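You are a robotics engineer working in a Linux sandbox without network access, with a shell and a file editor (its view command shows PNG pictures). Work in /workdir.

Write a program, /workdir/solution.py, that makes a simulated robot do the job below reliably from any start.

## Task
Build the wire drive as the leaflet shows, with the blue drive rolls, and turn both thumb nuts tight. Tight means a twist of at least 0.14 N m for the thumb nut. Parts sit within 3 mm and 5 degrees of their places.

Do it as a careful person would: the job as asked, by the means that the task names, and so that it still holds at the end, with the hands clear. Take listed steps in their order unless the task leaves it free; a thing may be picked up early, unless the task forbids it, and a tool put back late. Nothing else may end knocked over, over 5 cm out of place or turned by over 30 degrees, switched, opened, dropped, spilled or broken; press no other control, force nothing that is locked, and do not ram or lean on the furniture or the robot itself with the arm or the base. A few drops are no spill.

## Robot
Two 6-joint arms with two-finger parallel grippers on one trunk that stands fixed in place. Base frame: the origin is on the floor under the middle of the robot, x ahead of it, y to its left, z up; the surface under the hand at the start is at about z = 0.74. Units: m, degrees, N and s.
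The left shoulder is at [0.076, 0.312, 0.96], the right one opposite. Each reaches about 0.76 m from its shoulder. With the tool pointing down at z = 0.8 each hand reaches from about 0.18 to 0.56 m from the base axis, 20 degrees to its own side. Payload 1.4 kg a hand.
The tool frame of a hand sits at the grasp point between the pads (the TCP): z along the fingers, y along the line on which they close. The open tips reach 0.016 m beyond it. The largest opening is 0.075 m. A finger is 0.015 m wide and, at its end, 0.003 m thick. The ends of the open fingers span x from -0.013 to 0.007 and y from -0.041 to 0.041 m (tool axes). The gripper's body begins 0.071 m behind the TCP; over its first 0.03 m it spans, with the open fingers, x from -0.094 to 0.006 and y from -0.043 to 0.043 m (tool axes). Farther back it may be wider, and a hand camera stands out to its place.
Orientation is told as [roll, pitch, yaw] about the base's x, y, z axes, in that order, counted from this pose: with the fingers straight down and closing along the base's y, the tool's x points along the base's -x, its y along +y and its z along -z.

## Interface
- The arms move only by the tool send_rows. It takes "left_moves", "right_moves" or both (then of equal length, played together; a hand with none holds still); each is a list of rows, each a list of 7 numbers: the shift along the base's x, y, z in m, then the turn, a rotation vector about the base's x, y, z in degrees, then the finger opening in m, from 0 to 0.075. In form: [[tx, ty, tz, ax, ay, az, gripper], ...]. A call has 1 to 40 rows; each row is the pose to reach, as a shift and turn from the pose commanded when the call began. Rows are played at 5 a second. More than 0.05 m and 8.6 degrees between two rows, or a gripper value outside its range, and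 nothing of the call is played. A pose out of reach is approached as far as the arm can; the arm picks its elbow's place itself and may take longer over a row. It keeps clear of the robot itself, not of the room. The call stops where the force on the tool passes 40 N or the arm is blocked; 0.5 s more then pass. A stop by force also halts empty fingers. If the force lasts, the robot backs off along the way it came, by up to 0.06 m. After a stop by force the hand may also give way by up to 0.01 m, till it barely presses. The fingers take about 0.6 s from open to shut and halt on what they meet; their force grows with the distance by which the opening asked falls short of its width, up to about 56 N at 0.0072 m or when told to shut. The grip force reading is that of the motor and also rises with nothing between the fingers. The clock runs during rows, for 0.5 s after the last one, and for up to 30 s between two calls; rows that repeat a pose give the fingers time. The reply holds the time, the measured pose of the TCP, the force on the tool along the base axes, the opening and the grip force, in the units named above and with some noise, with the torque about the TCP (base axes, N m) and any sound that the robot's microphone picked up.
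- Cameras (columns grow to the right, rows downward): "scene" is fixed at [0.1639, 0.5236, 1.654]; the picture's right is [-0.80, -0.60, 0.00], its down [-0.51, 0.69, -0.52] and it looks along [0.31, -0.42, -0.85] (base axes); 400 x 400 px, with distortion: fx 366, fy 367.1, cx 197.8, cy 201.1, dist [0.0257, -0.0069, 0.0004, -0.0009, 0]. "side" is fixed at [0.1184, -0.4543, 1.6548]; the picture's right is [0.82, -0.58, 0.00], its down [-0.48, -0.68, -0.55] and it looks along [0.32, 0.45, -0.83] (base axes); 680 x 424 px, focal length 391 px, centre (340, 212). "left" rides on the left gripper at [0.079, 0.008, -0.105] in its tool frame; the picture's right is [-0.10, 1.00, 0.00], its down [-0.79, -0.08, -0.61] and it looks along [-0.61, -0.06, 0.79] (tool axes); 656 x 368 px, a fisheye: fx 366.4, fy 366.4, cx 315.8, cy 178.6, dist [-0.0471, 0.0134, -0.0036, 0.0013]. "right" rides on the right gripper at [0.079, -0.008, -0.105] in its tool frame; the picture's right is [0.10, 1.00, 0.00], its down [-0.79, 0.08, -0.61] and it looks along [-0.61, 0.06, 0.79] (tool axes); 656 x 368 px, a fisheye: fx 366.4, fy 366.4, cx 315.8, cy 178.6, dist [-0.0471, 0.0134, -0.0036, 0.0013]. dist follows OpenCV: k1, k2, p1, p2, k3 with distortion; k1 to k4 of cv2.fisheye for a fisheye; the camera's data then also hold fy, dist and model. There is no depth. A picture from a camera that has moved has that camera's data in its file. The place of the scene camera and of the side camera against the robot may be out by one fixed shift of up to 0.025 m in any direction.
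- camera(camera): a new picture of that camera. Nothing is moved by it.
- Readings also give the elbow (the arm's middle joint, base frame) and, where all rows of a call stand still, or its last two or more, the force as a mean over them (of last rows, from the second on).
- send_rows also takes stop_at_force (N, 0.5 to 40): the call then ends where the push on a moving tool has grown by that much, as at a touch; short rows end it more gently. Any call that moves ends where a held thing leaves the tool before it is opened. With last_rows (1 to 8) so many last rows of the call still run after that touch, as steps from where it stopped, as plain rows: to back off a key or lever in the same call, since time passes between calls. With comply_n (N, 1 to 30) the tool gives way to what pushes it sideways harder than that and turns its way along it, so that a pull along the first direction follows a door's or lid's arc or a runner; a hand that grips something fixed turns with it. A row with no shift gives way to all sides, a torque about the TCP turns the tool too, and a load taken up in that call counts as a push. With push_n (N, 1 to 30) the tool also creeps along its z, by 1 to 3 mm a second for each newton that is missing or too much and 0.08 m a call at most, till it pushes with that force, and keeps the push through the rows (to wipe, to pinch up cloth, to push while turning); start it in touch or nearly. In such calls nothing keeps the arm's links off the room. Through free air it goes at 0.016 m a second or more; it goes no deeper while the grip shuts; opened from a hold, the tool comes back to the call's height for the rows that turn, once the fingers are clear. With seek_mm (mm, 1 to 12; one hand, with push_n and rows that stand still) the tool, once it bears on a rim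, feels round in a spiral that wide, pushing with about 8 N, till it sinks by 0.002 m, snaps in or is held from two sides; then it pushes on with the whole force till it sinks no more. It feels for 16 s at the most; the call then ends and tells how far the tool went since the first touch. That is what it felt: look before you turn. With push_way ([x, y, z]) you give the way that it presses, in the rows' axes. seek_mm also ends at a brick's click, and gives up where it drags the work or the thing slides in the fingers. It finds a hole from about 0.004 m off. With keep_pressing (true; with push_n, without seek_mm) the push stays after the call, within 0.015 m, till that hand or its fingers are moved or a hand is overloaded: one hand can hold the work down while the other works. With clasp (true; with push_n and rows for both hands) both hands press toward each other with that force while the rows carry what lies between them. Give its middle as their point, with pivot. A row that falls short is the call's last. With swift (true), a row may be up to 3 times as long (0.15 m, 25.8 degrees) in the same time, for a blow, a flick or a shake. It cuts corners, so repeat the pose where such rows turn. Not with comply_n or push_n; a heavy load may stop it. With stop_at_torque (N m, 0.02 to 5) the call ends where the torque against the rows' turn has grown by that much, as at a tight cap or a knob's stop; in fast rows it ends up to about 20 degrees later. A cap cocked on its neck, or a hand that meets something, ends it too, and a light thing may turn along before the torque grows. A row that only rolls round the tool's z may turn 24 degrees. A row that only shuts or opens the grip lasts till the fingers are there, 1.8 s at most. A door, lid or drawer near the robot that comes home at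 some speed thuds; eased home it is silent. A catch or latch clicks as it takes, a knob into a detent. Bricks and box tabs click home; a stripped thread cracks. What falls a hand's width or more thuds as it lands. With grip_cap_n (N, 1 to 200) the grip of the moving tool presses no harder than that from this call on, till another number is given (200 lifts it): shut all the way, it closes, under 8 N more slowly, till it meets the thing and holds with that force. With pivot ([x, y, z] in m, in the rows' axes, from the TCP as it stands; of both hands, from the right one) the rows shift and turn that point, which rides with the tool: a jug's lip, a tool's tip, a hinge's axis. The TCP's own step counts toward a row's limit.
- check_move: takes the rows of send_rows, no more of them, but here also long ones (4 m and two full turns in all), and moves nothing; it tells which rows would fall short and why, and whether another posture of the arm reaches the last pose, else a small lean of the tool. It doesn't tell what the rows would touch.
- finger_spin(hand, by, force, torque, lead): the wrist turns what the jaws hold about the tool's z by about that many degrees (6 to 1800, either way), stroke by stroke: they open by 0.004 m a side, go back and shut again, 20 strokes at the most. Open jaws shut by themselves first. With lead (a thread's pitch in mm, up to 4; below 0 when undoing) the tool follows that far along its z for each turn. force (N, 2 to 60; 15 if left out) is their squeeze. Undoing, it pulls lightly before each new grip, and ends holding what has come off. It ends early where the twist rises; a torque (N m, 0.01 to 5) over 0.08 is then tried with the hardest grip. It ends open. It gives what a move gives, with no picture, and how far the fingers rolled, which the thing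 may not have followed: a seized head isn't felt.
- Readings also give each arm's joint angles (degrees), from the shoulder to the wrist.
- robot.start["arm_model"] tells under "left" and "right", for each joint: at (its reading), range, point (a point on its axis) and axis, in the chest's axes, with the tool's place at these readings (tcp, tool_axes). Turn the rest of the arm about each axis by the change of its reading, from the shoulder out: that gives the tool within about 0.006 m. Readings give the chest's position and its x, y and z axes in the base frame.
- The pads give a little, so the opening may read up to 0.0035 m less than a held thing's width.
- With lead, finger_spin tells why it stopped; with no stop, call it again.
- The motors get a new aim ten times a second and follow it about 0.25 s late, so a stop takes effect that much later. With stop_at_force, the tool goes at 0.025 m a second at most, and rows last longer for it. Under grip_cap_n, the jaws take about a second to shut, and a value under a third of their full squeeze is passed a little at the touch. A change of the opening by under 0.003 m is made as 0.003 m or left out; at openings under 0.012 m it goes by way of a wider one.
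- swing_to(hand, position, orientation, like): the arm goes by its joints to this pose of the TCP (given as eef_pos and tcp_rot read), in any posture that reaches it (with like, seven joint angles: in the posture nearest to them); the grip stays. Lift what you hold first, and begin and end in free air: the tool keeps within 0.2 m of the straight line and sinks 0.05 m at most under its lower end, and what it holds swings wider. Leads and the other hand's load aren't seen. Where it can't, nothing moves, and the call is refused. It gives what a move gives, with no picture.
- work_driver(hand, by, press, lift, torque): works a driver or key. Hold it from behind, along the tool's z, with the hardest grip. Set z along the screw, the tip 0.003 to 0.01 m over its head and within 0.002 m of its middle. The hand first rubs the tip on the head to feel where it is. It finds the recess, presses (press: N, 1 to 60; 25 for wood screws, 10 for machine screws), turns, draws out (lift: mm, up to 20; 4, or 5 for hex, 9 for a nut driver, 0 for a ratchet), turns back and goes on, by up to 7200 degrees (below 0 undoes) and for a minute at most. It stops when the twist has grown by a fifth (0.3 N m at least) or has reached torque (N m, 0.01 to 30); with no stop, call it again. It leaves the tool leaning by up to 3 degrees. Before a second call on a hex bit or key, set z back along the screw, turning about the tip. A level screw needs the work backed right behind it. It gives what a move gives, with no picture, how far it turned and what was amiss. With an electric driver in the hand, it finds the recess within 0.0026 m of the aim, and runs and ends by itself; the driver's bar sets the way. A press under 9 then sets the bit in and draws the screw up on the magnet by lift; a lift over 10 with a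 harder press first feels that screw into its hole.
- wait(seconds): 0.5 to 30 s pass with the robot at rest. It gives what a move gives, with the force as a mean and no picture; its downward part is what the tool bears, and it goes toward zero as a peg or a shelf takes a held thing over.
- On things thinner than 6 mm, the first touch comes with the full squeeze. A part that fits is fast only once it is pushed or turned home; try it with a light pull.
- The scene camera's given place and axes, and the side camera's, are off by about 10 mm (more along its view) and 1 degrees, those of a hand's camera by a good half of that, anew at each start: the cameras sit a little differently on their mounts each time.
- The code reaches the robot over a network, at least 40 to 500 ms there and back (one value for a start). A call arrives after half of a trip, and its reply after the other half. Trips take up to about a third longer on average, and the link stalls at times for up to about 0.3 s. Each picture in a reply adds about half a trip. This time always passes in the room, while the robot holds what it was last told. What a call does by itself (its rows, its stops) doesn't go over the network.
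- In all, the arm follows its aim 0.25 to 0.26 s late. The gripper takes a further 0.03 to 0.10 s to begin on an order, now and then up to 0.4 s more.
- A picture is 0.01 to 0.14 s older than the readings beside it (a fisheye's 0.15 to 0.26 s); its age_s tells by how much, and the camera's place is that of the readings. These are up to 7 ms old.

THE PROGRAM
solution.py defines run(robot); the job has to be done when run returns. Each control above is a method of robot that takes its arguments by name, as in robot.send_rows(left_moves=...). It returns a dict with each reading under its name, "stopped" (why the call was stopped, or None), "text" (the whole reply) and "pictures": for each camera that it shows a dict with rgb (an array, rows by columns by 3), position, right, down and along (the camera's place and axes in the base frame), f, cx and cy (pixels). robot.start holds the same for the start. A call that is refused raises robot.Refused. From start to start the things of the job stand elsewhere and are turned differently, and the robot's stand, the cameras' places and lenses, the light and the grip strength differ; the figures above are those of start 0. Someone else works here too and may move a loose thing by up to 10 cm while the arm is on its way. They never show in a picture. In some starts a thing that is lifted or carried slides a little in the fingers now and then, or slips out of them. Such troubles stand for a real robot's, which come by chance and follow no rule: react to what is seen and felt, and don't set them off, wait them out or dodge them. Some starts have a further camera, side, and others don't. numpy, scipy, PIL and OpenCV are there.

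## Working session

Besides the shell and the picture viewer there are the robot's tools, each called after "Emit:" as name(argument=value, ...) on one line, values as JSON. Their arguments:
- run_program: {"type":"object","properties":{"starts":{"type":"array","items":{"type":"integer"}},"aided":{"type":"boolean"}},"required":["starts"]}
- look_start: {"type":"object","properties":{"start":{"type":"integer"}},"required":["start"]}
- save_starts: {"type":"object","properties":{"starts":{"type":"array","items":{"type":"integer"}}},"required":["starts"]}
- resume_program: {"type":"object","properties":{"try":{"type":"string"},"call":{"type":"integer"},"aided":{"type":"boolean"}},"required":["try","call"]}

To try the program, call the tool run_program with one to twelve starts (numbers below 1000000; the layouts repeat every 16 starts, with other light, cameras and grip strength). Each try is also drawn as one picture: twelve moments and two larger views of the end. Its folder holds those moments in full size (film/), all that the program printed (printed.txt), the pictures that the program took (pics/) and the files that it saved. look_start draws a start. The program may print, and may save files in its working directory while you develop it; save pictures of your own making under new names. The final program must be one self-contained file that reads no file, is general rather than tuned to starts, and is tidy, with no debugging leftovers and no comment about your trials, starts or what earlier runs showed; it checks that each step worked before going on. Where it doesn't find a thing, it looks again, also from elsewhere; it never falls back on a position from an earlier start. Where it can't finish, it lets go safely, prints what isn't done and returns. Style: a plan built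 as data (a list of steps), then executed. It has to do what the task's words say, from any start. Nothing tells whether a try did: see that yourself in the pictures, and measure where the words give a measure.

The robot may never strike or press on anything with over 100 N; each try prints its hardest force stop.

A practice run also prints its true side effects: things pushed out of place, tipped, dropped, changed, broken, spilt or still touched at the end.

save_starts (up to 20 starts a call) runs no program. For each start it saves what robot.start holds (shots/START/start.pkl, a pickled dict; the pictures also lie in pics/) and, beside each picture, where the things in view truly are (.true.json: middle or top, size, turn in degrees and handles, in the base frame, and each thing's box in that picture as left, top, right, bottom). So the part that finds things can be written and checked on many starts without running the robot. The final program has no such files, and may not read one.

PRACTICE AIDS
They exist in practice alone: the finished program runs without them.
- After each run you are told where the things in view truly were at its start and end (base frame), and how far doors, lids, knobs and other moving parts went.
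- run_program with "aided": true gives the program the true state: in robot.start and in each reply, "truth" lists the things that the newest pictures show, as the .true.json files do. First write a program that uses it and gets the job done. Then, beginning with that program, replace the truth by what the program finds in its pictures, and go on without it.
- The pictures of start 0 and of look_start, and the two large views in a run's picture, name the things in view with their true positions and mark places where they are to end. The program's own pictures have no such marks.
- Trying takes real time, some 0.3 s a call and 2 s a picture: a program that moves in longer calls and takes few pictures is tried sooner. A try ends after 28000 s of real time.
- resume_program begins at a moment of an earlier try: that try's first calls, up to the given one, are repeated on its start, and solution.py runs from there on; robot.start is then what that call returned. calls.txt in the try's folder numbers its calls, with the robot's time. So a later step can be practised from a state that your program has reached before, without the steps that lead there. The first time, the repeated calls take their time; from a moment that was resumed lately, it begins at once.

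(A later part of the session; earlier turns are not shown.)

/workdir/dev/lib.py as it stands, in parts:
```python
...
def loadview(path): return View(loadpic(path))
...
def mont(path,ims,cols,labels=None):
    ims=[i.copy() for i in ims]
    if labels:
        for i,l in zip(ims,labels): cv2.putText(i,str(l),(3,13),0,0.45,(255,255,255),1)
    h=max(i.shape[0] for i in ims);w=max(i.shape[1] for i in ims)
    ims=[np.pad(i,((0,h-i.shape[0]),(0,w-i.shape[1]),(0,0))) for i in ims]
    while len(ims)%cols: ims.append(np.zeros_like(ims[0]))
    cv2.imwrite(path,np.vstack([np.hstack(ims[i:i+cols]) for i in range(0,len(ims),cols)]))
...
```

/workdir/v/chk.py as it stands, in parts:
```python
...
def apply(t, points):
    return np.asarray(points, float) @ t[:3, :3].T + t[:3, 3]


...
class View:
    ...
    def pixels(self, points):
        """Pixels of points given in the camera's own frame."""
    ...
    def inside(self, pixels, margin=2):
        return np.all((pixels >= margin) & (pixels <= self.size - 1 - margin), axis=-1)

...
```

```bash
cd /workdir; cat dev/dbg.py | head -80; ls runs/053_start243 | head -30
```

```text
from t_way import *
import lib as L, contextlib, traceback
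N=[0];CALLS=[0];NOW=[0];T0=time.time();JOB=[None]
def fmt(x): return ('%.2f'%x) if isinstance(x,(float,np.floating)) else str(x)
def d6(a,b): return untwist(inv(a)@b)/DEGREES
def snap(view,items,tag):
    N[0]+=1;cv2.imwrite('s%03d_%s.jpg'%(CALLS[0],tag),draw(view,items,2))
TRUTH=[None];START=[int(os.getcwd().split('start')[-1]) if 'start' in os.getcwd() else 0];PT=[]
def against_truth(J,v):
    if not TRUTH[0]: return ''
    if not PT: PT.append(plate_of(START[0]))
    k=J.load.kind;s=k.shape.skin;c=(s.min(0)+s.max(0))/2
    if k is TENSIONER: c=np.array([0,29.2,12])
    M=PT[0]@inv(J.plate);e=apply(M@v.tool@J.load.held,c)
    ts=[t for t in TRUTH[0] if NAMES.get(t['name']) is k and 'centre' in t]
    if not ts: return 'no truth'
    t=min(ts,key=lambda t:norm(np.array(t['centre'])*1000-e));d=e-np.array(t['centre'])*1000
    w=unit(e-apply(M,v.frame[:3,3]));side=unit(cross(np.array([0,0,1.]),w))
    return 'ERR los,side,up %s tilt %s'%(np.array([d@w,d@side,d@cross(w,side)]).round(1),t.get('tilt'))
def LOG(tag,*a):
    T='[%d %.0fs]'%(CALLS[0],NOW[0])
    if tag=='spot':
        v,f,th,reach=a;print(T,'spot',th.kind.name,reach,fmt(f.score),d6(th.place,f.place));snap(v,[(th.kind.shape,f.place)],'spot')
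    elif tag=='sight':
        v,h,s,J=a;print(T,'sight',fmt(h.score),d6(v.tool@J.load.held,h.place),'slid',fmt(s.score),*(['SLID',d6(v.tool@J.load.held,s.place)] if s.score>max(1.3*h.score,0.3) else []),end=' ')
    elif tag=='plate':
        v,J=a;print('plate',d6(J.bench.plate,J.plate)[:3],against_truth(J,v));snap(v,[(J.load.kind.shape,v.tool@J.load.held)]+J.bench.assembly(J.plate),'sight')
    elif tag=='inspect':
        v,f,st,J=a;print(T,'INSPECT',st.label,fmt(f.score),d6(J.plate@st.seat,f.place));snap(v,[(st.kind.shape,f.place)]+J.bench.assembly(J.plate,J.bench.fitted[st.label]),'check')
    elif tag=='rest':
        if len(a)>2: print(T,'rest',*a)
    elif tag=='examine':
        v,f=a
        if f: print(T,'examine',f.kind.name,fmt(f.score),f.place[:3,3],fmt(lean(f.place)));snap(v,[(f.kind.shape,f.place)],'examine')
    elif tag=='way':
        l,w=a;print(T,'WAY',l,w.thing.place[:2,3].round(),w.arm.side,fmt(w.cost),*(('PINCH',w.grip.frame[:3,3],w.grip.width,'dir',w.grip.tool[:3,2],'across %.2f along %.2f'%tuple((w.thing.place@w.grip.tool)[2,1:3]),'down',-w.thing.place[2,:3],'>',-w.end[2,:3]) if w.grip.slanted else ('tilt',w.grip.tilt,'closing',w.grip.closing,w.grip.style[1])),'gap',w.gap,'' if w.final else 'RELAY %s lean %.0f>%.0f'%(w.end[:2,3].round(),lean(w.thing.place),lean(w.end)))
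    elif tag=='stock':
        B=a[0].bench;print(T,'STOCK',len(a[0].views),'views; plate',B.plate[:3,3],fmt(heading(B.plate)),'leaflet',B.leaflet[:3,3],fmt(heading(B.leaflet)),'bare',len(B.bare),'lost',[t.kind.name for t in B.loose if t.lost],'res',np.array([untwist(s@inv(m.true(ang,m.errors))@B.plate)/DEGREES for m,ang,s,w in B.sights]).std(0))
    elif tag=='done':
        st,J=a;i=PLAN.index(st);print(T,'DONE',i,st.action,st.label,'real %.0f cpu %.0f'%(time.time()-T0,time.process_time()));save(J,i)
    else: print(T,tag,*map(fmt,a))
L.LOG=LOG
class Counting:
    def __init__(s,r): s._r=r
    def __getattr__(s,n):
        x=getattr(s._r,n)
        if n in('start','Refused'): return x
        def f(**k):
            CALLS[0]+=1;o=x(**k);NOW[0]=o.get('time_s',NOW[0]);TRUTH[0]=o.get('truth')
            if o.get('stopped') or any(w in o['text'] for w in ('out of reach','ound','click','thud','crack')): print('   !!',CALLS[0],n,o.get('stopped'),[l for l in o['text'].split('\n') if not l.startswith(('left','right','chest','time','stopped'))])
            return o
        return f
def _named():
    d={n:o for n,o in vars(L).items() if isinstance(o,(Kind,Shape))}
    return d
def save(job,tag):
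    ids={id(o):n for n,o in _named().items()}
    class P(pickle.Pickler):
        def persistent_id(s,o): return 'robot' if isinstance(o,Counting) else ids.get(id(o))
    for a in job.bench.arms: a.reply={k:v for k,v in a.reply.items() if k!='pictures'}
    with open('ck_%s.pkl'%tag,'wb') as f: P(f).dump((job,CALLS[0]))
def load(path,robot):
    nm=_named()
    class U(pickle.Unpickler):
        def persistent_load(s,n): return robot if n=='robot' else nm[n]
    job,CALLS[0]=U(open(path,'rb')).load();return job
def logged(f):
    def run(robot):
        with open('out.txt','w',buffering=1) as o, contextlib.redirect_stdout(o):
            try: f(Counting(robot))
            except Exception: traceback.print_exc(file=o)
    return run
def resume(path,robot,upto=99):
    job=load(path,robot);k=int(path.split('ck_')[-1][:-4])
    try:
        for st in PLAN[k+1:upto]: job.carry_out(st);LOG('done',st,job)
    except Trouble as t: print('Stopped',t)
    job.withdraw()
def pics_of(run):
    """call number -> picture path without ending"""
calls.txt
drop1.pkl
film
film.png
out.txt
pics
printed.txt
s079_spot.jpg
s081_spot.jpg
s083_spot.jpg
s085_spot.jpg
s087_spot.jpg
s093_sight.jpg
s360_spot.jpg
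s362_spot.jpg
solution.py
```

```bash
cd /workdir; cat dev/lib.py | head -60; ls runs/053_start249/pics | sed -n 1,200p | tr '\n' ' ' | cut -c1-1500; echo; ls runs/053_start250/pics | tr '\n' ' ' | cut -c1-1500; sed -n '/def gear_shape/,/^$/p' src/c_parts.py
```

```text
import glob,os,json,sys,pickle,time
_src=sorted(glob.glob('/workdir/src/*.py'))
for _f in _src: exec(compile(open(_f).read(),_f,'exec'))
np.set_printoptions(precision=2,suppress=True,linewidth=170)
def loadpic(path):
    p=json.load(open(path+'.json'));p['rgb']=cv2.imread(path+'.png')[:,:,::-1].copy();return p
def loadview(path): return View(loadpic(path))
def draw(view,items,scale=2,crop=None,flip=True,gain=1.0):
    im=cv2.resize(np.clip(view.rgb[:,:,::-1]*float(gain),0,255).astype('uint8'),None,fx=scale,fy=scale,interpolation=cv2.INTER_CUBIC)
    cols=[(0,255,255),(255,0,255),(255,255,0),(0,0,255),(0,255,0)];allp=[]
    for i,(s,T) in enumerate(items):
        _,px,_,_=outline(view,s,T,[x for j,x in enumerate(items) if j!=i]);allp.append(px)
        for u,v in (px+0.5)*scale-0.5: 
            im[int(round(v)),int(round(u))]=cols[i%5]
            if scale>2: im[int(round(v)):int(round(v))+2,int(round(u)):int(round(u))+2]=cols[i%5]
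    if crop:
        c=view.project(apply(items[0][1],items[0][0].centre))*scale;w,h=crop[0]*scale,crop[1]*scale
        im=cv2.getRectSubPix(im,(int(w),int(h)),(float(round(c[0]))+0.5,float(round(c[1]))+0.5))
    return im[::-1,::-1].copy() if flip and view.fisheye else im
def mont(path,ims,cols,labels=None):
    ims=[i.copy() for i in ims]
    if labels:
        for i,l in zip(ims,labels): cv2.putText(i,str(l),(3,13),0,0.45,(255,255,255),1)
    h=max(i.shape[0] for i in ims);w=max(i.shape[1] for i in ims)
    ims=[np.pad(i,((0,h-i.shape[0]),(0,w-i.shape[1]),(0,0))) for i in ims]
    while len(ims)%cols: ims.append(np.zeros_like(ims[0]))
    cv2.imwrite(path,np.vstack([np.hstack(ims[i:i+cols]) for i in range(0,len(ims),cols)]))
def calibrate(make,P,free,obs,sigmas=(1.5,1,1,0.8,0.8),prior=None,poseprior=None):
    """obs: list of [view,place,others]; each has its own 6-dof pose. Fits the free dimension parameters."""
    P=dict(P);P0=dict(P)
    for sigma in sigmas:
        cache={};n=len(free)
        def shapes(v):
            a=getattr(v,'arg',())
            if a not in cache: cache[a]=make(P,*a),[make({**P,k:P[k]+1e-3},*a) for k in free]
            return cache[a]
        H=np.eye(n)/9.0;g=-np.array([P[k]-P0[k] for k in free])/9.0;keep=[]
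        for k,w in (prior or {}).items(): i=free.index(k);H[i,i]+=w;g[i]-=w*(P[k]-P0[k])
        for o in obs:
            vs,T,others=o[:3];vs=vs if isinstance(vs,list) else [vs]
            A=np.zeros((6+n,6+n));b=np.zeros(6+n)
            for v in vs:
                S,Sd=shapes(v);pts,px,nr,sc=outline(v,S,T,others)
                if len(pts)<4: continue
                C=inv(v.frame)@T;eye=inv(C)[:3,3];allp,_=S.edges(eye)
                d={tuple(p):i for i,p in enumerate(allp)};idx=[d[tuple(p)] for p in pts]
                off,w=v.candidates(px,nr,math.ceil(2.5*sigma));w=w*np.exp(-off**2/2/sigma**2);tot=w.sum(1);miss=(w*off).sum(1)/(tot+1e-9)
                tr=tot/(tot+0.15)*np.minimum(sc*S.step,5)/(12*sigma**2);seen=apply(C,pts)
                sl=np.stack([((v.pixels(seen+0.01*C[:3,k])-px)*nr).sum(1) for k in range(3)],1)*100
                cols=[]
                for s in Sd:
                    e=s.edges(eye)[0]
                    cols.append(((e[idx]-pts)*sl).sum(1)*1e3 if len(e)==len(allp) else np.zeros(len(pts)))
                J=np.hstack([sl,cross(pts,sl),np.array(cols).T]);A+=(J.T*tr)@J;b+=J.T@(tr*miss)
            A[:6,:6]+=belief(20,10) if poseprior is None else poseprior
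            if len(o)>3: b[:6]-=poseprior@untwist(inv(o[3])@T)
            K=np.linalg.solve(A[:6,:6],np.c_[A[:6,6:],b[:6]]);H+=A[6:,6:]-A[6:,:6]@K[:,:n];g+=b[6:]-A[6:,:6]@K[:,n];keep.append(K)
        d=np.linalg.solve(H,g)
        for k,x in zip(free,d): P[k]+=x
        for o,K in zip(obs,keep): o[1]=o[1]@twist(K[:,n]-K[:,:n]@d)
000_left.json 000_left.png 000_right.json 000_right.png 000_scene.json 000_scene.png 000_side.json 000_side.png 007_left.json 007_left.png 012_left.json 012_left.png 017_left.json 017_left.png 022_left.json 022_left.png 027_left.json 027_left.png 032_left.json 032_left.png 037_left.json 037_left.png 042_left.json 042_left.png 047_left.json 047_left.png 052_left.json 052_left.png 059_right.json 059_right.png 064_right.json 064_right.png 069_right.json 069_right.png 074_right.json 074_right.png 079_right.json 079_right.png 084_right.json 084_right.png 089_right.json 089_right.png 094_right.json 094_right.png 099_right.json 099_right.png 105_left.json 105_left.png 108_left.json 108_left.png 115_left.json 115_left.png 121_right.json 121_right.png 129_left.json 129_left.png 131_left.json 131_left.png 134_left.json 134_left.png 139_left.json 139_left.png 150_left.json 150_left.png 155_right.json 155_right.png 161_left.json 161_left.png 165_left.json 165_left.png 170_left.json 170_left.png 174_left.json 174_left.png 178_left.json 178_left.png 183_left.json 183_left.png 188_right.json 188_right.png 193_right.json 193_right.png 197_right.json 197_right.png 201_right.json 201_right.png 207_left.json 207_left.png 211_left.json 211_left.png 215_left.json 215_left.png 220_left.json 220_left.png 225_right.json 225_right.png 229_right.json 229_right.png 234_right.json 234_right.png 238_right.json 238_right.png 244_left.json 244_left.png 249_right.json 249_right.png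 254_left.json 254_left.pn

000_left.json 000_left.png 000_right.json 000_right.png 000_scene.json 000_scene.png 000_side.json 000_side.png 006_left.json 006_left.png 011_left.json 011_left.png 016_left.json 016_left.png 021_left.json 021_left.png 026_left.json 026_left.png 031_left.json 031_left.png 036_left.json 036_left.png 041_left.json 041_left.png 046_left.json 046_left.png 051_left.json 051_left.png 058_right.json 058_right.png 063_right.json 063_right.png 068_right.json 068_right.png 073_right.json 073_right.png 078_right.json 078_right.png 083_right.json 083_right.png 088_right.json 088_right.png 093_right.json 093_right.png 098_right.json 098_right.png 104_left.json 104_left.png 107_left.json 107_left.png 112_left.json 112_left.png 123_left.json 123_left.png 128_left.json 128_left.png 134_right.json 134_right.png 140_left.json 140_left.png 145_right.json 145_right.png 151_left.json 151_left.png 153_left.json 153_left.png 156_left.json 156_left.png 167_left.json 167_left.png 171_left.json 171_left.png 176_left.json 176_left.png 180_left.json 180_left.png 184_left.json 184_left.png 
def gear_shape(teeth, tip, root, hub, bore, height):
    s = Shape(0.9)
    a = (np.arange(teeth)[:, None] + (-0.39, -0.12, 0.12, 0.39)).ravel() * 2 * math.pi / teeth
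    r = np.tile((root, tip, tip, root), teeth)
    s.loop(np.c_[r * np.cos(a), r * np.sin(a), np.full(len(a), 8.3)])
    s.cylinder((0, 0, 0), root + 0.5, 8.2, rims=(), sides=False)
    s.cylinder((0, 0, 8.3), hub, height - 8.3, rims=(1,))
    s.ring((0, 0, height), bore)
    return s.done()
```

```bash
cd /workdir; cat src/d_view.py; cat src/b_shape.py
```

```text
# ---------------------------------------------------------------- pictures and fitting shapes to them

class View:
    """One picture with its lens; frame is the camera's pose in the base frame."""

    def __init__(self, picture):
        self.rgb = np.asarray(picture["rgb"])[:, :, :3]
        self.size = np.array(self.rgb.shape[1::-1])
        self.focal = np.array([picture["f"], picture.get("fy") or picture["f"]], float)
        self.middle = np.array([picture["cx"], picture["cy"]], float) - 0.5
        self.fisheye = picture.get("model") == "fisheye"
        given = picture.get("dist")
        self.dist = np.zeros(5) if given is None else np.asarray(given, float)
        u, _, v = np.linalg.svd(np.array([picture[k] for k in ("right", "down", "along")], float).T)
        self.given = pose(np.asarray(picture["position"], float) * 1000, u @ v)
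        self.frame = self.given
        self.covers = []

    def pixels(self, points):
        """Pixels of points given in the camera's own frame."""
        d = self.dist
        if self.fisheye:
            r = np.hypot(points[..., 0], points[..., 1]) + 1e-9
            t = np.arctan2(r, points[..., 2])
            s = t * t
            flat = points[..., :2] * (t * (1 + s * (d[0] + s * (d[1] + s * (d[2] + s * d[3])))) / r)[..., None]
        else:
            flat = points[..., :2] / np.maximum(points[..., 2:], 1e-6)
            s = np.minimum((flat ** 2).sum(-1, keepdims=True), 2.0)
            flat = flat * (1 + s * (d[0] + s * (d[1] + s * d[4])))
        return flat * self.focal + self.middle

    def project(self, points):
        return self.pixels(apply(inv(self.frame), points))

    def rays(self, pixels):
        """Directions in the base frame."""
        d = self.dist
        flat = (np.asarray(pixels, float) - self.middle) / self.focal
        bent = norm(flat, axis=-1, keepdims=True) + 1e-9
        t = bent
        for _ in range(6):
            s = t * t
            t = bent / (1 + s * (d[0] + s * (d[1] + s * (d[2] + s * d[3] if self.fisheye else d[4]))))
        t = t if self.fisheye else np.arctan(t)
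        return np.concatenate([flat / bent * np.sin(t), np.cos(t)], -1) @ self.frame[:3, :3].T

    def inside(self, pixels, margin=2):
        return np.all((pixels >= margin) & (pixels <= self.size - 1 - margin), axis=-1)

    @property
    @functools.lru_cache(maxsize=5)
    def tensor(self):
        """Squared colour gradients (xx, xy, yy) at twice the picture's size, in units of a faint edge."""
        colour = self.rgb.astype(np.float32) * np.float32(110 / np.clip(np.median(self.rgb[..., 1]), 50, 160))
        colour = cv2.transform(colour, np.float32([[0.4, 0.4, 0.2], [0.6, -0.6, 0], [0.3, 0.3, -0.6]]))
        colour = cv2.GaussianBlur(cv2.resize(colour, None, fx=2, fy=2, interpolation=cv2.INTER_CUBIC), (0, 0), 1.0)
        gx, gy = (cv2.Scharr(colour, cv2.CV_32F, *order, scale=1 / 16) for order in ((1, 0), (0, 1)))
        add = np.ones((1, 3), np.float32)
        tensor = cv2.merge([cv2.transform(a * b, add) for a, b in ((gx, gx), (gx, gy), (gy, gy))])
        grain = math.sqrt(np.percentile(tensor[::7, ::7, 0] + tensor[::7, ::7, 2], 35))
        tensor /= np.float32((2.0 + 1.5 * grain) ** 2)
        return tensor

    def strength(self, pixels, normals):
        """Gradient across the normals, and how purely it runs that way; pixels is (n, m, 2)."""
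        t = cv2.remap(self.tensor, (pixels * 2 + 0.5).astype(np.float32), None, cv2.INTER_LINEAR)
        x, y = normals[:, :1], normals[:, 1:]
        across = np.maximum(t[..., 0] * x * x + 2 * t[..., 1] * x * y + t[..., 2] * y * y, 0)
        return np.sqrt(across), across / (t[..., 0] + t[..., 2] + 1e-6)

    def candidates(self, pixels, normals, reach):
        """Offsets along the normals of the edges within reach, and their weights."""
        offsets = np.arange(-reach - 0.5, reach + 0.6, 0.5)
        s, pure = self.strength(pixels[:, None] + offsets[None, :, None] * normals[:, None], normals)
        a, b, c = s[:, :-2], s[:, 1:-1], s[:, 2:]
        peak = (b > a) & (b >= c)
        fine = 0.25 * (c - a) / np.maximum(2 * b - a - c, 1e-6)
        return offsets[1:-1] + np.where(peak, fine, 0), peak * pure[:, 1:-1] ** 5 * b * b / (1 + b * b)

    @property
    @functools.lru_cache(maxsize=8)
    def maps(self):
        """Thinned and blurred edges for each of eight directions, at half size."""
        t = cv2.resize(self.tensor, tuple(map(int, self.size)), interpolation=cv2.INTER_AREA)
        total, maps = t[..., 0] + t[..., 2] + 1e-6, []
        for a in np.arange(8) * math.pi / 8:
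            x, y = math.cos(a), math.sin(a)
            across = t[..., 0] * x * x + 2 * t[..., 1] * x * y + t[..., 2] * y * y
            pure = (across / total) ** 2
            edge = cv2.dilate(pure ** 2 * pure * across / (3 + across), np.ones((2, 2), np.uint8), anchor=(0, 0))[::2, ::2]
            maps.append(cv2.GaussianBlur(edge, (0, 0), 0.9) - 0.7 * cv2.GaussianBlur(edge, (0, 0), 4))
        return np.array(maps)


def outline(view, shape, place, others=()):
    """The shape's visible edge points: in its own frame, their pixels, the normals there, and pixels per mm."""
    to_camera = inv(view.frame) @ place
    eye = inv(to_camera)[:3, 3]
    points, tangents = shape.edges(eye)
    seen = apply(to_camera, points)
    keep = (seen[:, 2] > 5) & view.inside(view.pixels(seen), 3)
    points, tangents = points[keep], tangents[keep]
    keep = ~shape.hides(eye, points)
    for group, grow in ((others, 0.4), (view.covers, 1.2)):
        for other, where in group:
            if keep.any():
                change = inv(where) @ place
                keep[keep] = ~other.hides(apply(change, eye), apply(change, points[keep]), grow)
    points, tangents = points[keep], tangents[keep]
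    seen = apply(to_camera, points)
    pixels = view.pixels(seen)
    way = view.pixels(seen + 0.1 * tangents @ to_camera[:3, :3].T) - pixels
    length = norm(way, axis=1) + 1e-9
    return points, pixels, np.c_[-way[:, 1], way[:, 0]] / length[:, None], length * 10


def evidence(view, shape, place, others, sigma):
    """Normal equations for a small move of the shape in its own frame; its matched and its whole edge length."""
    points, pixels, normals, scale = outline(view, shape, place, others)
    if len(points) < 4:
        return np.zeros((6, 6)), np.zeros(6), 0.0, 0.0
    offsets, weights = view.candidates(pixels, normals, math.ceil(2.5 * sigma))
    weights = weights * np.exp(-offsets ** 2 / (2 * sigma ** 2))
    total = weights.sum(1)
    miss = (weights * offsets).sum(1) / (total + 1e-9)
    length = np.minimum(scale * shape.step, 5.0)
    trust = total / (total + 0.15) * length / (12 * sigma ** 2)
    to_camera = inv(view.frame) @ place
    seen = apply(to_camera, points)
    slope = np.stack([((view.pixels(seen + 0.01 * to_camera[:3, k]) - pixels) * normals).sum(1) for k in range(3)], 1) * 100
    rows = np.hstack([slope, cross(points, slope)])
    return (rows.T * trust) @ rows, rows.T @ (trust * miss), (weights.max(1) * length).sum(), length.sum()


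class Fit:
    def __init__(self, place, score, length, information):
        self.place, self.score, self.length, self.information = place, score, length, information
        self.gain = (score - 0.2) * length


def belief(shifts, turns, place=np.eye(4)):
    """Information for standard deviations along (mm) and about (degrees) the axes in which a shape has this place."""
    change = np.kron(np.eye(2), place[:3, :3])
    return change.T @ np.diag(np.r_[np.broadcast_to(shifts, 3), np.radians(np.broadcast_to(turns, 3))] ** -2.0) @ change


def fit(views, shape, start, prior, others=(), expected=None, sigmas=(3, 2, 1.4, 1, 0.8, 0.8)):
    """Moves the shape from start until its edges lie on those of the pictures."""
    place, expected = start, start if expected is None else expected
    for sigma in sigmas:
        for _ in range(2):
            left, right, matched, length = map(sum, zip(*(evidence(v, shape, place, others, sigma) for v in views)))
            step = np.linalg.solve(left + prior, right - prior @ untwist(inv(expected) @ place))
            place = place @ twist(step)
            if step @ left @ step < 0.05:
                break
    return Fit(place, matched / max(length, 1e-6), length, left)


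def best_slides(view, shape, place, others, reach, count=3):
    """The slides of the shape's picture, within reach pixels, at which its edges match best."""
    _, pixels, normals, scale = outline(view, shape, place, others)
    if len(pixels) < 8:
        return []
    pick = slice(None, None, max(1, len(pixels) // 300))
    pixels, normals, scale = pixels[pick], normals[pick], np.minimum(scale[pick] * shape.step, 5.0)
    r = int(reach / 2) + 1
    maps = np.pad(view.maps, ((0, 0), (r, r + 1), (r, r + 1)))
    way = np.round(np.arctan2(normals[:, 1], normals[:, 0]) * 8 / math.pi).astype(int) % 8
    total = np.zeros((2 * r + 1, 2 * r + 1), np.float32)
    for k, (u, v), weight in zip(way, np.round((pixels - 0.5) / 2).astype(int), scale / scale.sum()):
        total += maps[k, v:v + 2 * r + 1, u:u + 2 * r + 1] * np.float32(weight)
    rows, columns = np.nonzero(total >= cv2.dilate(total, np.ones((5, 5), np.uint8)))
    order = np.argsort(-total[rows, columns])[:count]
    middle = pixels.mean(0)
    return [(total[rows[i], columns[i]], middle, middle + 2.0 * np.array([columns[i] - r, rows[i] - r])) for i in order]


def swung(view, place, old, new):
    """The place turned about the camera so that what showed at pixel old shows at pixel new."""
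    about = pose(view.frame[:3, 3])
    return about @ pose(axes=rot(cross(view.rays(old), view.rays(new)))) @ inv(about) @ place


def search(view, shape, guesses, reach, prior, others=(), count=3, sigmas=(4, 3, 2, 1.4, 1, 0.8)):
    """The best fit of the shape within reach pixels of any of the guesses."""
    starts = [(score, swung(view, guess, old, new)) for guess in guesses
              for score, old, new in best_slides(view, shape, guess, others, reach, 2)]
    fits = [fit([view], shape, start, prior, others, sigmas=sigmas)
            for _, start in sorted(starts, key=lambda s: -s[0])[:count]]
    return max(fits, key=lambda f: f.gain, default=Fit(guesses[0], 0.0, 0.0, np.zeros((6, 6))))


def nearer(view, place, share):
    eye = view.frame[:3, 3]
    return pose(eye + share * (place[:3, 3] - eye), place)


# ---------------------------------------------------------------- shapes made of simple solids

ALONG = {"z": np.eye(4), "x": turn("y", 90), "y": turn("x", -90)}


class Shape:
    """Cylinders and convex blocks, with the edges that a camera can see on them."""

    def __init__(self, step=1.5):
        self.step = step
        self.curves, self.barrels, self.cylinders, self.blocks, self.skin = [], [], [], [], []
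        self.points = self.tangents = None

    def line(self, a, b):
        a, b = np.asarray(a, float), np.asarray(b, float)
        n = max(2, round(norm(b - a) / self.step + 0.013))
        share = (np.arange(n)[:, None] + 0.5) / n
        self.curves.append((a + share * (b - a), np.tile(unit(b - a), (n, 1))))

    def loop(self, corners):
        for a, b in zip(corners, np.roll(corners, 1, axis=0)):
            self.line(a, b)

    def ring(self, centre, radius, axis="z"):
        n = max(12, round(2 * math.pi * radius / self.step))
        a = np.arange(n) * 2 * math.pi / n
        frame = pose(centre, ALONG[axis])
        self.curves.append((apply(frame, np.c_[radius * np.cos(a), radius * np.sin(a), 0 * a]),
                            np.c_[-np.sin(a), np.cos(a), 0 * a] @ frame[:3, :3].T))

    def cylinder(self, foot, radius, length, axis="z", rims=(0, 1), sides=True):
        frame = pose(foot, ALONG[axis])
        self.cylinders.append((frame, radius, length))
        for end in rims:
            self.ring(apply(frame, (0, 0, end * length)), radius, axis)
        if sides:
            self.barrels.append((frame, radius, length))
        a, h = np.meshgrid(np.linspace(0, 2 * math.pi, max(8, int(radius * 2.5)), endpoint=False),
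                           np.linspace(0, length, max(2, int(length / 3) + 1)))
        rim = np.c_[radius * np.cos(a).ravel(), radius * np.sin(a).ravel(), h.ravel()]
        self.skin += [apply(frame, rim * (k, k, 1)) for k in (1, 0.5)]

    def block(self, corners):
        corners = np.asarray(corners, float)
        planes = np.unique(ConvexHull(corners).equations.round(5), axis=0)
        self.blocks.append((planes, corners))

    def prism(self, outline, low, high, rims=(0, 1), sides=True):
        levels = [np.c_[outline, np.full(len(outline), float(z))] for z in (low, high)]
        self.block(np.vstack(levels))
        for end in rims:
            self.loop(levels[end])
        for a, b in zip(*levels) if sides else ():
            self.line(a, b)
        for level in levels:
            for a, b in zip(level, np.roll(level, 1, axis=0)):
                self.skin.append(np.linspace(a, b, max(2, int(norm(b - a) / 3))))

    def box(self, xs, ys, zs, **options):
        self.prism(rectangle(xs, ys), *zs, **options)

    def done(self):
        self.points, self.tangents = (np.vstack(c) for c in zip(*self.curves))
        self.skin = np.vstack(self.skin) if self.skin else self.points
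        everything = np.vstack([self.points, self.skin] + [c for _, c in self.blocks])
        self.centre = (everything.min(0) + everything.max(0)) / 2
        self.radius = norm(everything - self.centre, axis=1).max()
        return self

    def edges(self, eye):
        """Points and tangents of the fixed edges and of the barrels' outlines as seen from eye."""
        points, tangents = [self.points], [self.tangents]
        for frame, radius, length in self.barrels:
            e = (eye - frame[:3, 3]) @ frame[:3, :3]
            spread = math.acos(min(1.0, radius / max(math.hypot(e[0], e[1]), 1e-6)))
            n = max(2, round(length / self.step + 0.013))
            for a in math.atan2(e[1], e[0]) + np.array([-spread, spread]):
                foot = apply(frame, (radius * math.cos(a), radius * math.sin(a), 0))
                points.append(foot + np.outer((np.arange(n) + 0.5) * length / n, frame[:3, 2]))
                tangents.append(np.tile(frame[:3, 2], (n, 1)))
        return np.vstack(points), np.vstack(tangents)

    def hides(self, eye, points, grow=-0.15):
        """Which of the points lie behind a solid, seen from eye."""
        way = points - eye
        reach = norm(way, axis=1)
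        way = way / reach[:, None]
        along = way @ (self.centre - eye)
        near = (norm(self.centre - eye) ** 2 - along ** 2 < (self.radius + 3) ** 2) & (along - self.radius < reach)
        hidden = np.zeros(len(points), bool)
        if not near.any():
            return hidden
        way, reach = way[near], reach[near] - 0.3
        hit = np.zeros(len(way), bool)
        for frame, radius, length in self.cylinders:
            e, d = (eye - frame[:3, 3]) @ frame[:3, :3], way @ frame[:3, :3] + 1e-9
            a, b = d[:, 0] ** 2 + d[:, 1] ** 2, d[:, 0] * e[0] + d[:, 1] * e[1]
            square = b * b - a * (e[0] ** 2 + e[1] ** 2 - (radius + grow) ** 2)
            root = np.sqrt(np.maximum(square, 0))
            low, high = (-grow - e[2]) / d[:, 2], (length + grow - e[2]) / d[:, 2]
            enter = np.maximum(np.maximum((-b - root) / a, np.minimum(low, high)), 0)
            hit |= enter < np.minimum(np.minimum((root - b) / a, np.maximum(low, high)), reach)
        for planes, _ in self.blocks:
            slope = way @ planes[:, :3].T + 1e-9
            meets = (grow - planes[:, :3] @ eye - planes[:, 3]) / slope
            enter = np.where(slope < 0, meets, 0).max(1)
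            hit |= enter < np.minimum(np.where(slope > 0, meets, 1e9).min(1), reach)
        hidden[near] = hit
        return hidden

    def distance(self, points):
        """About how far each point lies outside the solids (below 0 inside)."""
        least = np.full(len(points), 1e3)
        for frame, radius, length in self.cylinders:
            p = (points - frame[:3, 3]) @ frame[:3, :3]
            out, over = np.hypot(p[:, 0], p[:, 1]) - radius, np.abs(p[:, 2] - length / 2) - length / 2
            least = np.minimum(least, np.where((out > 0) & (over > 0), np.hypot(out, over), np.maximum(out, over)))
        for planes, _ in self.blocks:
            least = np.minimum(least, (points @ planes[:, :3].T + planes[:, 3]).max(1))
        return least


def rectangle(xs, ys):
    return np.array([(xs[0], ys[0]), (xs[1], ys[0]), (xs[1], ys[1]), (xs[0], ys[1])], float)
```

```bash
cd /workdir; cat > dev/t_crop.py <<'E'
from lib import *
# usage: run x y z lo hi
run=sys.argv[1];P=np.array(list(map(float,sys.argv[2:5])));lo,hi=int(sys.argv[5]),int(sys.argv[6])
out=[]
for f in sorted(glob.glob(f'/workdir/runs/{run}/pics/*.json')):
    n=int(os.path.basename(f)[:3])
    if not lo<=n<=hi or not f.endswith(('left.json','right.json')): continue
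    v=loadview(f[:-5]);q=apply(inv(v.frame),P);px=v.pixels(q)
    if q[2]>0 and v.inside(px,20): out.append((norm(q),n,cv2.resize(cv2.getRectSubPix(v.rgb[:,:,::-1].copy(),(130,130),tuple(map(float,px))),None,fx=2.4,fy=2.4,interpolation=cv2.INTER_CUBIC)[::-1,::-1]))
out=sorted(out,key=lambda o:o[0])[:int(sys.argv[7])]
mont(sys.argv[8],[o[2] for o in out],6,['%d d%.0f'%(o[1],o[0]) for o in out])
E
cd dev; python3 t_crop.py 053_start249 333 73 752 149 330 6 ../v/c1.png; python3 t_crop.py 053_start250 337 28 760 135 170 6 ../v/c2.png;  python3 t_crop.py 053_start243 190 -14 760 125 330 6 ../v/c3.png; python3 -c "
import cv2,numpy as np
ims=[cv2.imread('../v/c%d.png'%i) for i in (1,2,3)];w=max(i.shape[1] for i in ims)
cv2.imwrite('../v/a.png',np.vstack([np.pad(i,((0,0),(0,w-i.shape[1]),(0,0))) for i in ims]))"
```

```text
(no output)
```

View /workdir/v/a.png

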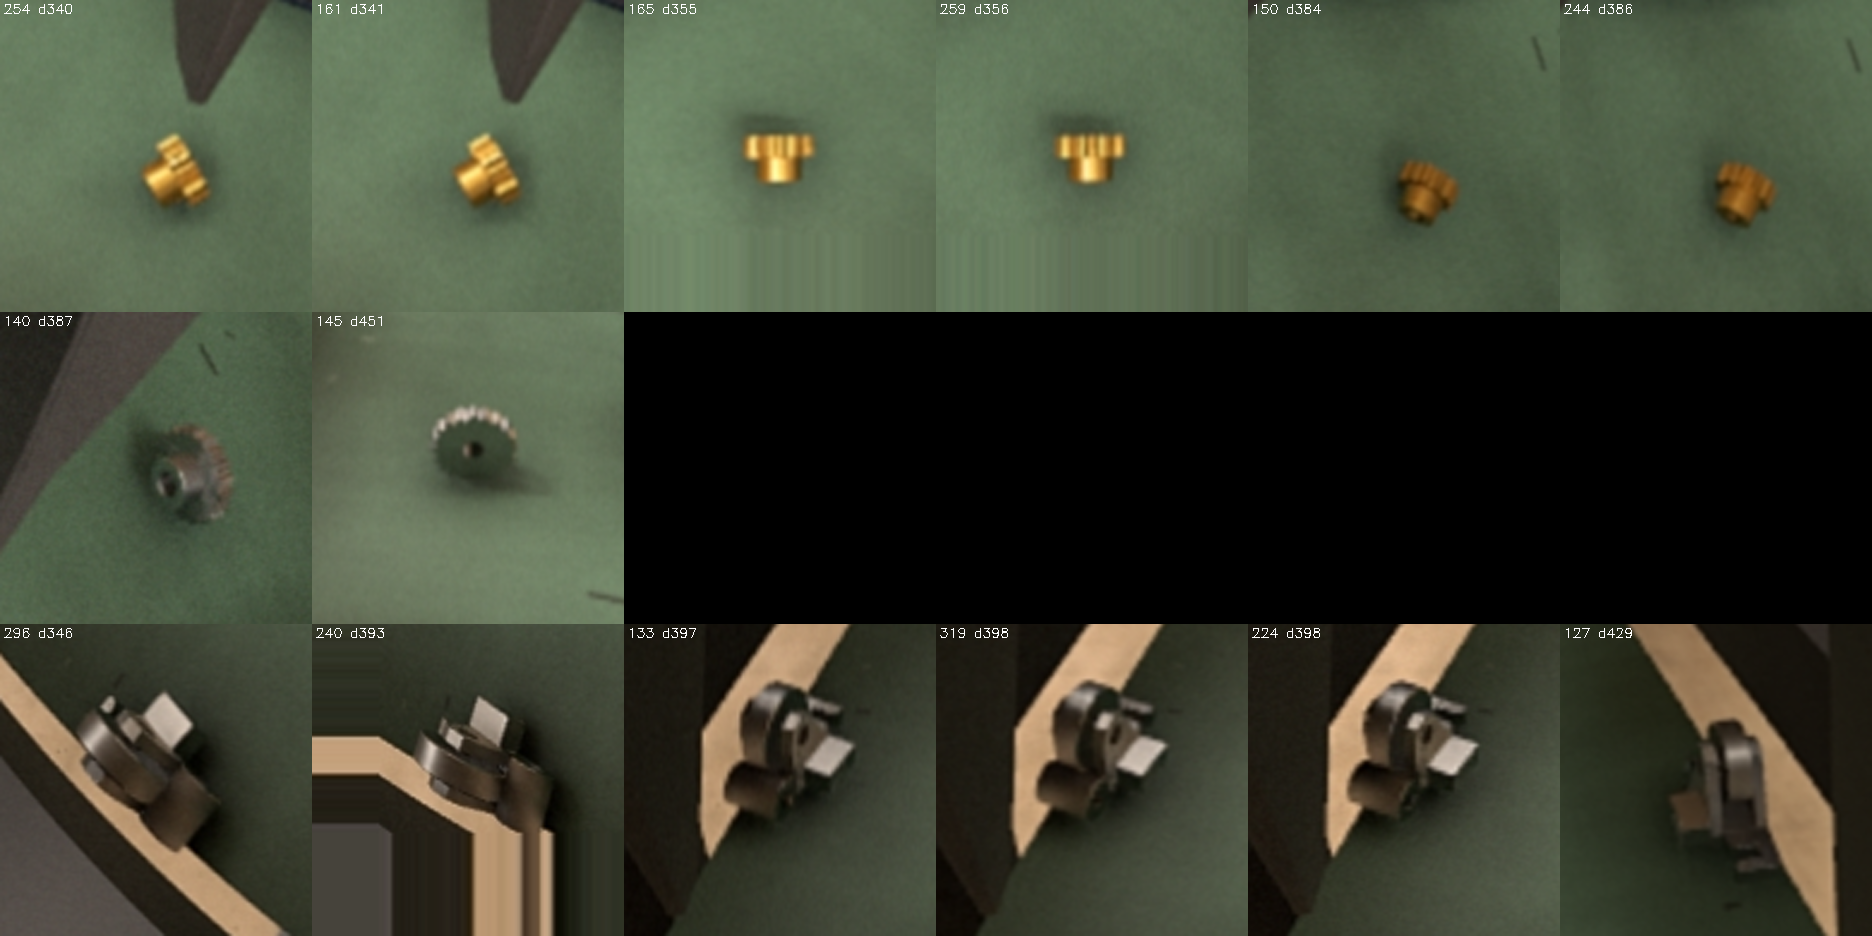

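```bash
cd /workdir; sed -n '/WAY middle guide \[182/,$p' runs/053_start248/out.txt | cut -c1-330 | head -24; echo; sed -n '/WAY left thumb nut \[378/,$p' runs/053_start251/out.txt | cut -c1-200 | head -14; cat src/f_arm.py | sed -n 55,246p
```

```text
[227 584s] WAY middle guide [182. -81.] right 1.12 PINCH [ 0.  0. 25.] 13.8 dir [ 0.5  -0.   -0.87] across 0.00 along -0.87 down [-0. -0. -1.] > [-0. -0. -1.] gap 11 RELAY [236. -82.] lean 0>0
[232 603s] confirm middle guide 1.00 0.64 [0. 0.]
[232 603s] spot middle guide 30 0.54 [-0.56 -0.14 -0.32  0.09 -0.04  0.3 ]
[233 609s] settled right [ 0.07  0.04 -0.05  0.12  0.19 -0.  ] [-0.08 -0.05 -0.04 -0.1  -0.1  -0.03] 92.34
[234 609s] spot middle guide 16 0.50 [-0.76  0.47 -0.98  0.1  -0.02 -1.1 ]
[234 609s] at grasp [ 1.03  0.93 -0.62]
[235 611s] closed 13.30 13.80
   !! 236 send_rows None []
TROUBLE the right arm stopped short: out of reach
   !! 237 send_rows None []
TROUBLE the right arm stopped short: out of reach
   !! 238 send_rows None []
TROUBLE the right arm stopped short: out of reach
   !! 239 send_rows None []
TROUBLE the right arm stopped short: out of reach
   !! 240 send_rows None []
TROUBLE the right arm stopped short: out of reach
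FAILED tries
   !! 241 send_rows None []
TROUBLE the right arm stopped short: out of reach
   !! 242 send_rows None []
TROUBLE the right arm stopped short: out of reach
   !! 243 send_rows None []
TROUBLE the right arm stopped short: out of reach

[111 237s] WAY left thumb nut [378. -98.] right 4.52 PINCH [0. 0. 8.] 26 dir [-0.11  0.63  0.77] across 0.17 along -0.63 down [-0.01  1.   -0.01] > [-0.04  0.26  0.96] gap 11 RELAY [304. -50.] lean 89
[116 252s] confirm blue drive roll 0.92 0.77 [2. 6.]
[116 252s] confirm thumb nut 0.92 0.69 [0. 2.]
[116 252s] spot thumb nut 30 0.39 [-1.23  0.52  1.65 -0.07 -2.33  0.1 ]
[117 259s] settled right [ 0.03  0.05  0.03 -0.13 -0.   -0.07] [-0.03 -0.08 -0.22  0.14 -0.15  0.02] 132.66
[118 259s] spot thumb nut 16 0.20 [ 1.5  -0.93 -0.19  0.36  2.5  -0.04]
TROUBLE the thumb nut is not where it was seen
[126 274s] found thumb nut 0.60 [378.01 -99.26 753.42] -50.52 89.68
[131 285s] examine thumb nut 0.56 [377.59 -98.41 753.18] 89.44
[131 285s] WAY left thumb nut [378. -98.] right 5.10 PINCH [0. 0. 8.] 26 dir [-0.17  0.98 -0.  ] across 0.17 along -0.99 down [-0.01  1.   -0.01] > [-0.14  0.6  -0.79] gap 11 RELAY [382. -92.] lean 89
[136 300s] confirm thumb nut 1.00 0.82 [0. 2.]
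[136 300s] spot thumb nut 30 0.54 [-1.61 -0.91  0.63  0.26 -3.03  0.6 ]
[137 306s] settled right [-0.03  0.38 -0.15  0.31 -0.05 -0.05] [-0.02 -0.06 -0.21  0.1  -0.15 -0.01] 74.97
[138 306s] spot thumb nut 16 0.36 [ 1.21 -0.39  0.37 -0.05  0.78  0.01]
    def __init__(self, robot, side, start):
        self.robot, self.side = robot, side
        self.chain = Chain(start, side)
        self.set_errors(USUAL_ERRORS)
        self.sag = np.array([0, -0.2, -0.12, 0, 0, 0])
        self.update(start)
        self.command, self.lead, self.load = self.read, np.zeros(6), None
        self.outward = 1 if side == "left" else -1
        self.home = self.polar(40 * self.outward, 270, TABLE_HEIGHT + 250, 0)
        self.asked = min(self.opening, 75.0)
        self.lens = View(start["pictures"][side])
        self.mount = mount_of(self.lens, self.read, self.opening)

    def polar(self, bearing, radius, height, tilt, yaw=0):
        """The tool's pose this far from the arm's foot, facing away from it."""
        return pose(apply(pose(self.chain.base, turn("z", bearing)), (radius, 0, height)), pointing(bearing + yaw, tilt))

    def cloud(self, opening, load=None):
        """Points on the hand and on its load, in the tool's frame."""
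        cloud = hand_cloud(round(opening), self.outward)
        return cloud if load is None else np.vstack([cloud, apply(load.held, load.kind.shape.skin[::3])])

    def update(self, reply):
        self.reply = reply
        self.read = read_pose(reply, self.side)
        self.opening = reply[self.side + "_opening"] * 1000
        self.moment = np.array(reply[self.side + "_moment"], float)

    def foot(self, errors):
        middle = self.chain.base + (0, 0, TABLE_HEIGHT + 130)
        return pose(middle + (0, 0, 6.2), rot(np.radians([*errors[15:], 0]))) @ pose(-middle)

    def set_errors(self, errors):
        self.errors, self.ends = errors, (self.foot(errors), twist(errors[6:12] * DEGREES))
        self.undo = [inv(end) for end in self.ends]

    def drift(self, readings, errors):
        """How far the joints truly stand from these readings."""
        return errors[:6] + flex(readings) + self.chain.nudge(readings, errors[12:15])

    def true(self, readings, errors):
        """The tool's pose at these readings."""
        return self.foot(errors) @ self.chain.forward(readings + self.drift(readings, errors)) @ twist(errors[6:12] * DEGREES)

    def angles(self, tool):
        """The joints' true angles at this true pose."""
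        return self.chain.solve(self.undo[0] @ tool @ self.undo[1])

    def pose_at(self, angles):
        return self.ends[0] @ self.chain.forward(angles) @ self.ends[1]

    def angles_read(self, read):
        """The joints' true angles when the robot tells this pose."""
        readings = self.chain.solve(read)
        return readings + self.drift(readings, self.errors)

    def pull(self, angles):
        """The elbow's true bend falls short of its reading by about this number, divided by that reading."""
        return -45 * self.chain.nudge(angles + FOLD * (45 - self.chain.bend(angles)), self.errors[12:15])[2]

    def spare(self, angles):
        """The part of the elbow's bend that commands can still take out."""
        square = self.chain.bend(angles) * abs(self.chain.bend(angles)) + 4 * min(self.pull(angles), 0)
        return math.copysign(math.sqrt(abs(square)), square)

    def readings(self, angles):
        """The readings at these true angles, or as near to them as the arm can stretch."""
        pull, wanted = self.pull(angles), self.chain.bend(angles)
        bend = max(wanted, math.sqrt(LEAST_BEND ** 2 - 4 * min(pull, 0)))
        readings = angles + FOLD * ((bend + math.sqrt(bend ** 2 + 4 * pull)) / 2 - wanted)
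        for _ in range(4):
            readings = angles + FOLD * (bend - wanted) - self.drift(readings, self.errors)
        return readings

    def drawn_in(self, tool):
        """The pose, moved toward the arm's foot as far as it takes to bring it within reach."""
        inward = pose(unit((self.chain.base - tool[:3, 3]) * (1, 1, 0)) * 2)
        for _ in range(100):
            if self.spare(self.angles(tool)) > LEAST_BEND:
                break
            tool = inward @ tool
        return tool

    @property
    def tool(self):
        return self.pose_at(self.angles_read(self.read))

    @property
    def aim(self):
        return self.pose_at(self.angles_read(self.command) - self.lead)

    def look(self):
        view = View(self.robot.camera(camera=self.side)["pictures"][self.side])
        view.arm, view.readings, view.hand = self, self.chain.solve(self.read), hand_shape(round(self.opening))
        return self.placed(view)

    def placed(self, view):
        """Sets the view's pose by what is now known of the arm."""
        view.tool = self.true(view.readings, self.errors)
        view.frame = view.tool @ self.mount
        view.covers = [(view.hand, view.tool)]
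        return view

    def lead_for(self, angles, press):
        """How far the joints' aims must lead to bear the load's weight, and to press its foot down with this force."""
        if self.load is None:
            return self.sag.copy()
        moved, points, axes = self.chain.frames(angles)
        place, kind = moved @ self.chain.tool @ self.load.held, self.load.kind
        middle, foot = (cross(axes, point - points)[:, 2] for point in apply(place, (kind.shape.centre, (0, 0, 0))))
        return self.sag + (middle * kind.weight - foot * press) / STIFFNESS

    def play(self, tools, shakes=(), opening=None, presses=0.0, **options):
        """Sends the poses as rows, the last of them shaken."""
        self.asked = self.asked if opening is None else float(np.clip(opening, 0, 75))
        shakes = np.r_[np.zeros(len(tools) - len(shakes)), shakes]
        low, high = (self.chain.range + (2, -2)).T
        size = 3 if options.get("swift") else 1
        last, commands = self.chain.solve(self.command), [self.command]
        for tool, shake, press in zip(tools, shakes, np.broadcast_to(presses, len(tools))):
            q = self.angles(tool)
            self.lead = self.lead_for(q, press)
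            q = np.clip(self.readings(q + self.lead + STICKING * shake), low, high)
            for count in itertools.count(1):
                steps = commands[-1:] + [self.chain.forward(last + (q - last) * (k + 1) / count) for k in range(count)]
                if all(norm((b - a)[:3, 3]) < 48 * size and angle(b @ inv(a)) < 8.4 * size for a, b in zip(steps, steps[1:])):
                    break
            last, commands = q, commands + steps[1:]
        del commands[0]
        for first in range(0, len(commands), 40):
            part = commands[first:first + 40]
            rows = [[*((c[:3, 3] - self.command[:3, 3]) / 1000).tolist(),
                     *np.degrees(rotvec(c @ inv(self.command))).tolist(), self.asked / 1000] for c in part]
            self.update(self.robot.send_rows(**{self.side + "_moves": rows}, **options))
            self.command = part[-1]
            if self.reply["stopped"] or "out of reach" in self.reply["text"]:
                self.command, self.lead = self.read, np.zeros(6)
                return False
        return True

    def way(self, *goals, step=40.0, begin=None):
        """Poses along straight lines that bend round the arm's own foot, turning as the joints do."""
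        here, tools = self.aim if begin is None else begin, []
        for goal in goals:
            a, b = self.angles(here), self.angles(goal)
            turned = sum(angle(self.chain.forward(a + (b - a) * (k + 1) / 4) @ inv(self.chain.forward(a + (b - a) * k / 4)))
                         for k in range(4))
            count = max(math.ceil(norm(goal[:3, 3] - here[:3, 3]) / step), math.ceil(turned / 6.5),
                        math.ceil(np.abs(b - a).max() / 9), 1)
            least = min(330, *(norm((end[:3, 3] - self.chain.base)[:2]) for end in (here, goal)))
            for share in np.arange(1, count) / count:
                point = here[:3, 3] + share * (goal[:3, 3] - here[:3, 3]) - self.chain.base
                point[:2] *= max(1, least / norm(point[:2]))
                tools.append(pose(point + self.chain.base, self.pose_at(a + share * (b - a))))
            tools.append(goal)
            here = goal
        return tools

    def follow(self, tools, shakes=(), opening=None):
        if not self.play(tools, shakes, opening):
            raise Trouble("the %s arm stopped short: %s" % (self.side, self.reply["stopped"] or "out of reach"))

    def go(self, *goals, opening=None, step=40.0):
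        """Goes there with gentle starts and stops, which don't set the arm swinging."""
        ends = [self.angles(tool) for tool in [self.aim] * 5 + self.way(*goals, step=step) + [goals[-1]] * 5]
        angles = np.vstack([np.linspace(a, b, int(np.abs(b - a).max() / 10) + 2)[1:] for a, b in zip(ends, ends[1:])])
        eased = [np.average(angles[k:k + 5], axis=0, weights=(1, 2, 3, 2, 1)) for k in range(len(angles) - 4)]
        self.follow([self.pose_at(q) for q in eased], opening=opening)

    def rest(self):
        """Waits till the arm has stopped swinging: a picture is older than the readings beside it."""
        moves = [math.inf]
        while max(moves[-2:]) > 0.6 and len(moves) < 14:
            before = self.read
            self.update(self.robot.wait(seconds=(0.8, 0.5)[len(moves) % 2]))
            moves.append(norm((self.read - before)[:3, 3]))
        LOG("rest", *np.round(moves[1:], 1))

    def settle(self, *goals, step=3.5, free=False):
        """Creeps there and comes to rest in the middle of the friction, so that further small moves are exact.

        What the joints then lack is added to their sag, unless it is so much that the hand may be touching something.
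        """
        tools = self.way(*goals, step=step)
        self.follow(tools + [goals[-1]] * len(FADING), np.r_[1.3 * (-1.0) ** np.arange(len(tools), 0, -1), FADING])
        miss = self.angles_read(self.command) - self.angles_read(self.read) - self.lead
        LOG("settled", self.side, miss, self.sag, self.chain.bend(self.angles_read(self.read)))
        if free or np.abs(miss).max() < 1.0:
            self.sag += 0.6 * np.clip(miss, -2, 2) - 0.25 * np.clip(miss, -0.7, 0.7)

    def grip(self, opening, **options):
        self.play([self.aim], opening=opening, **options)
```

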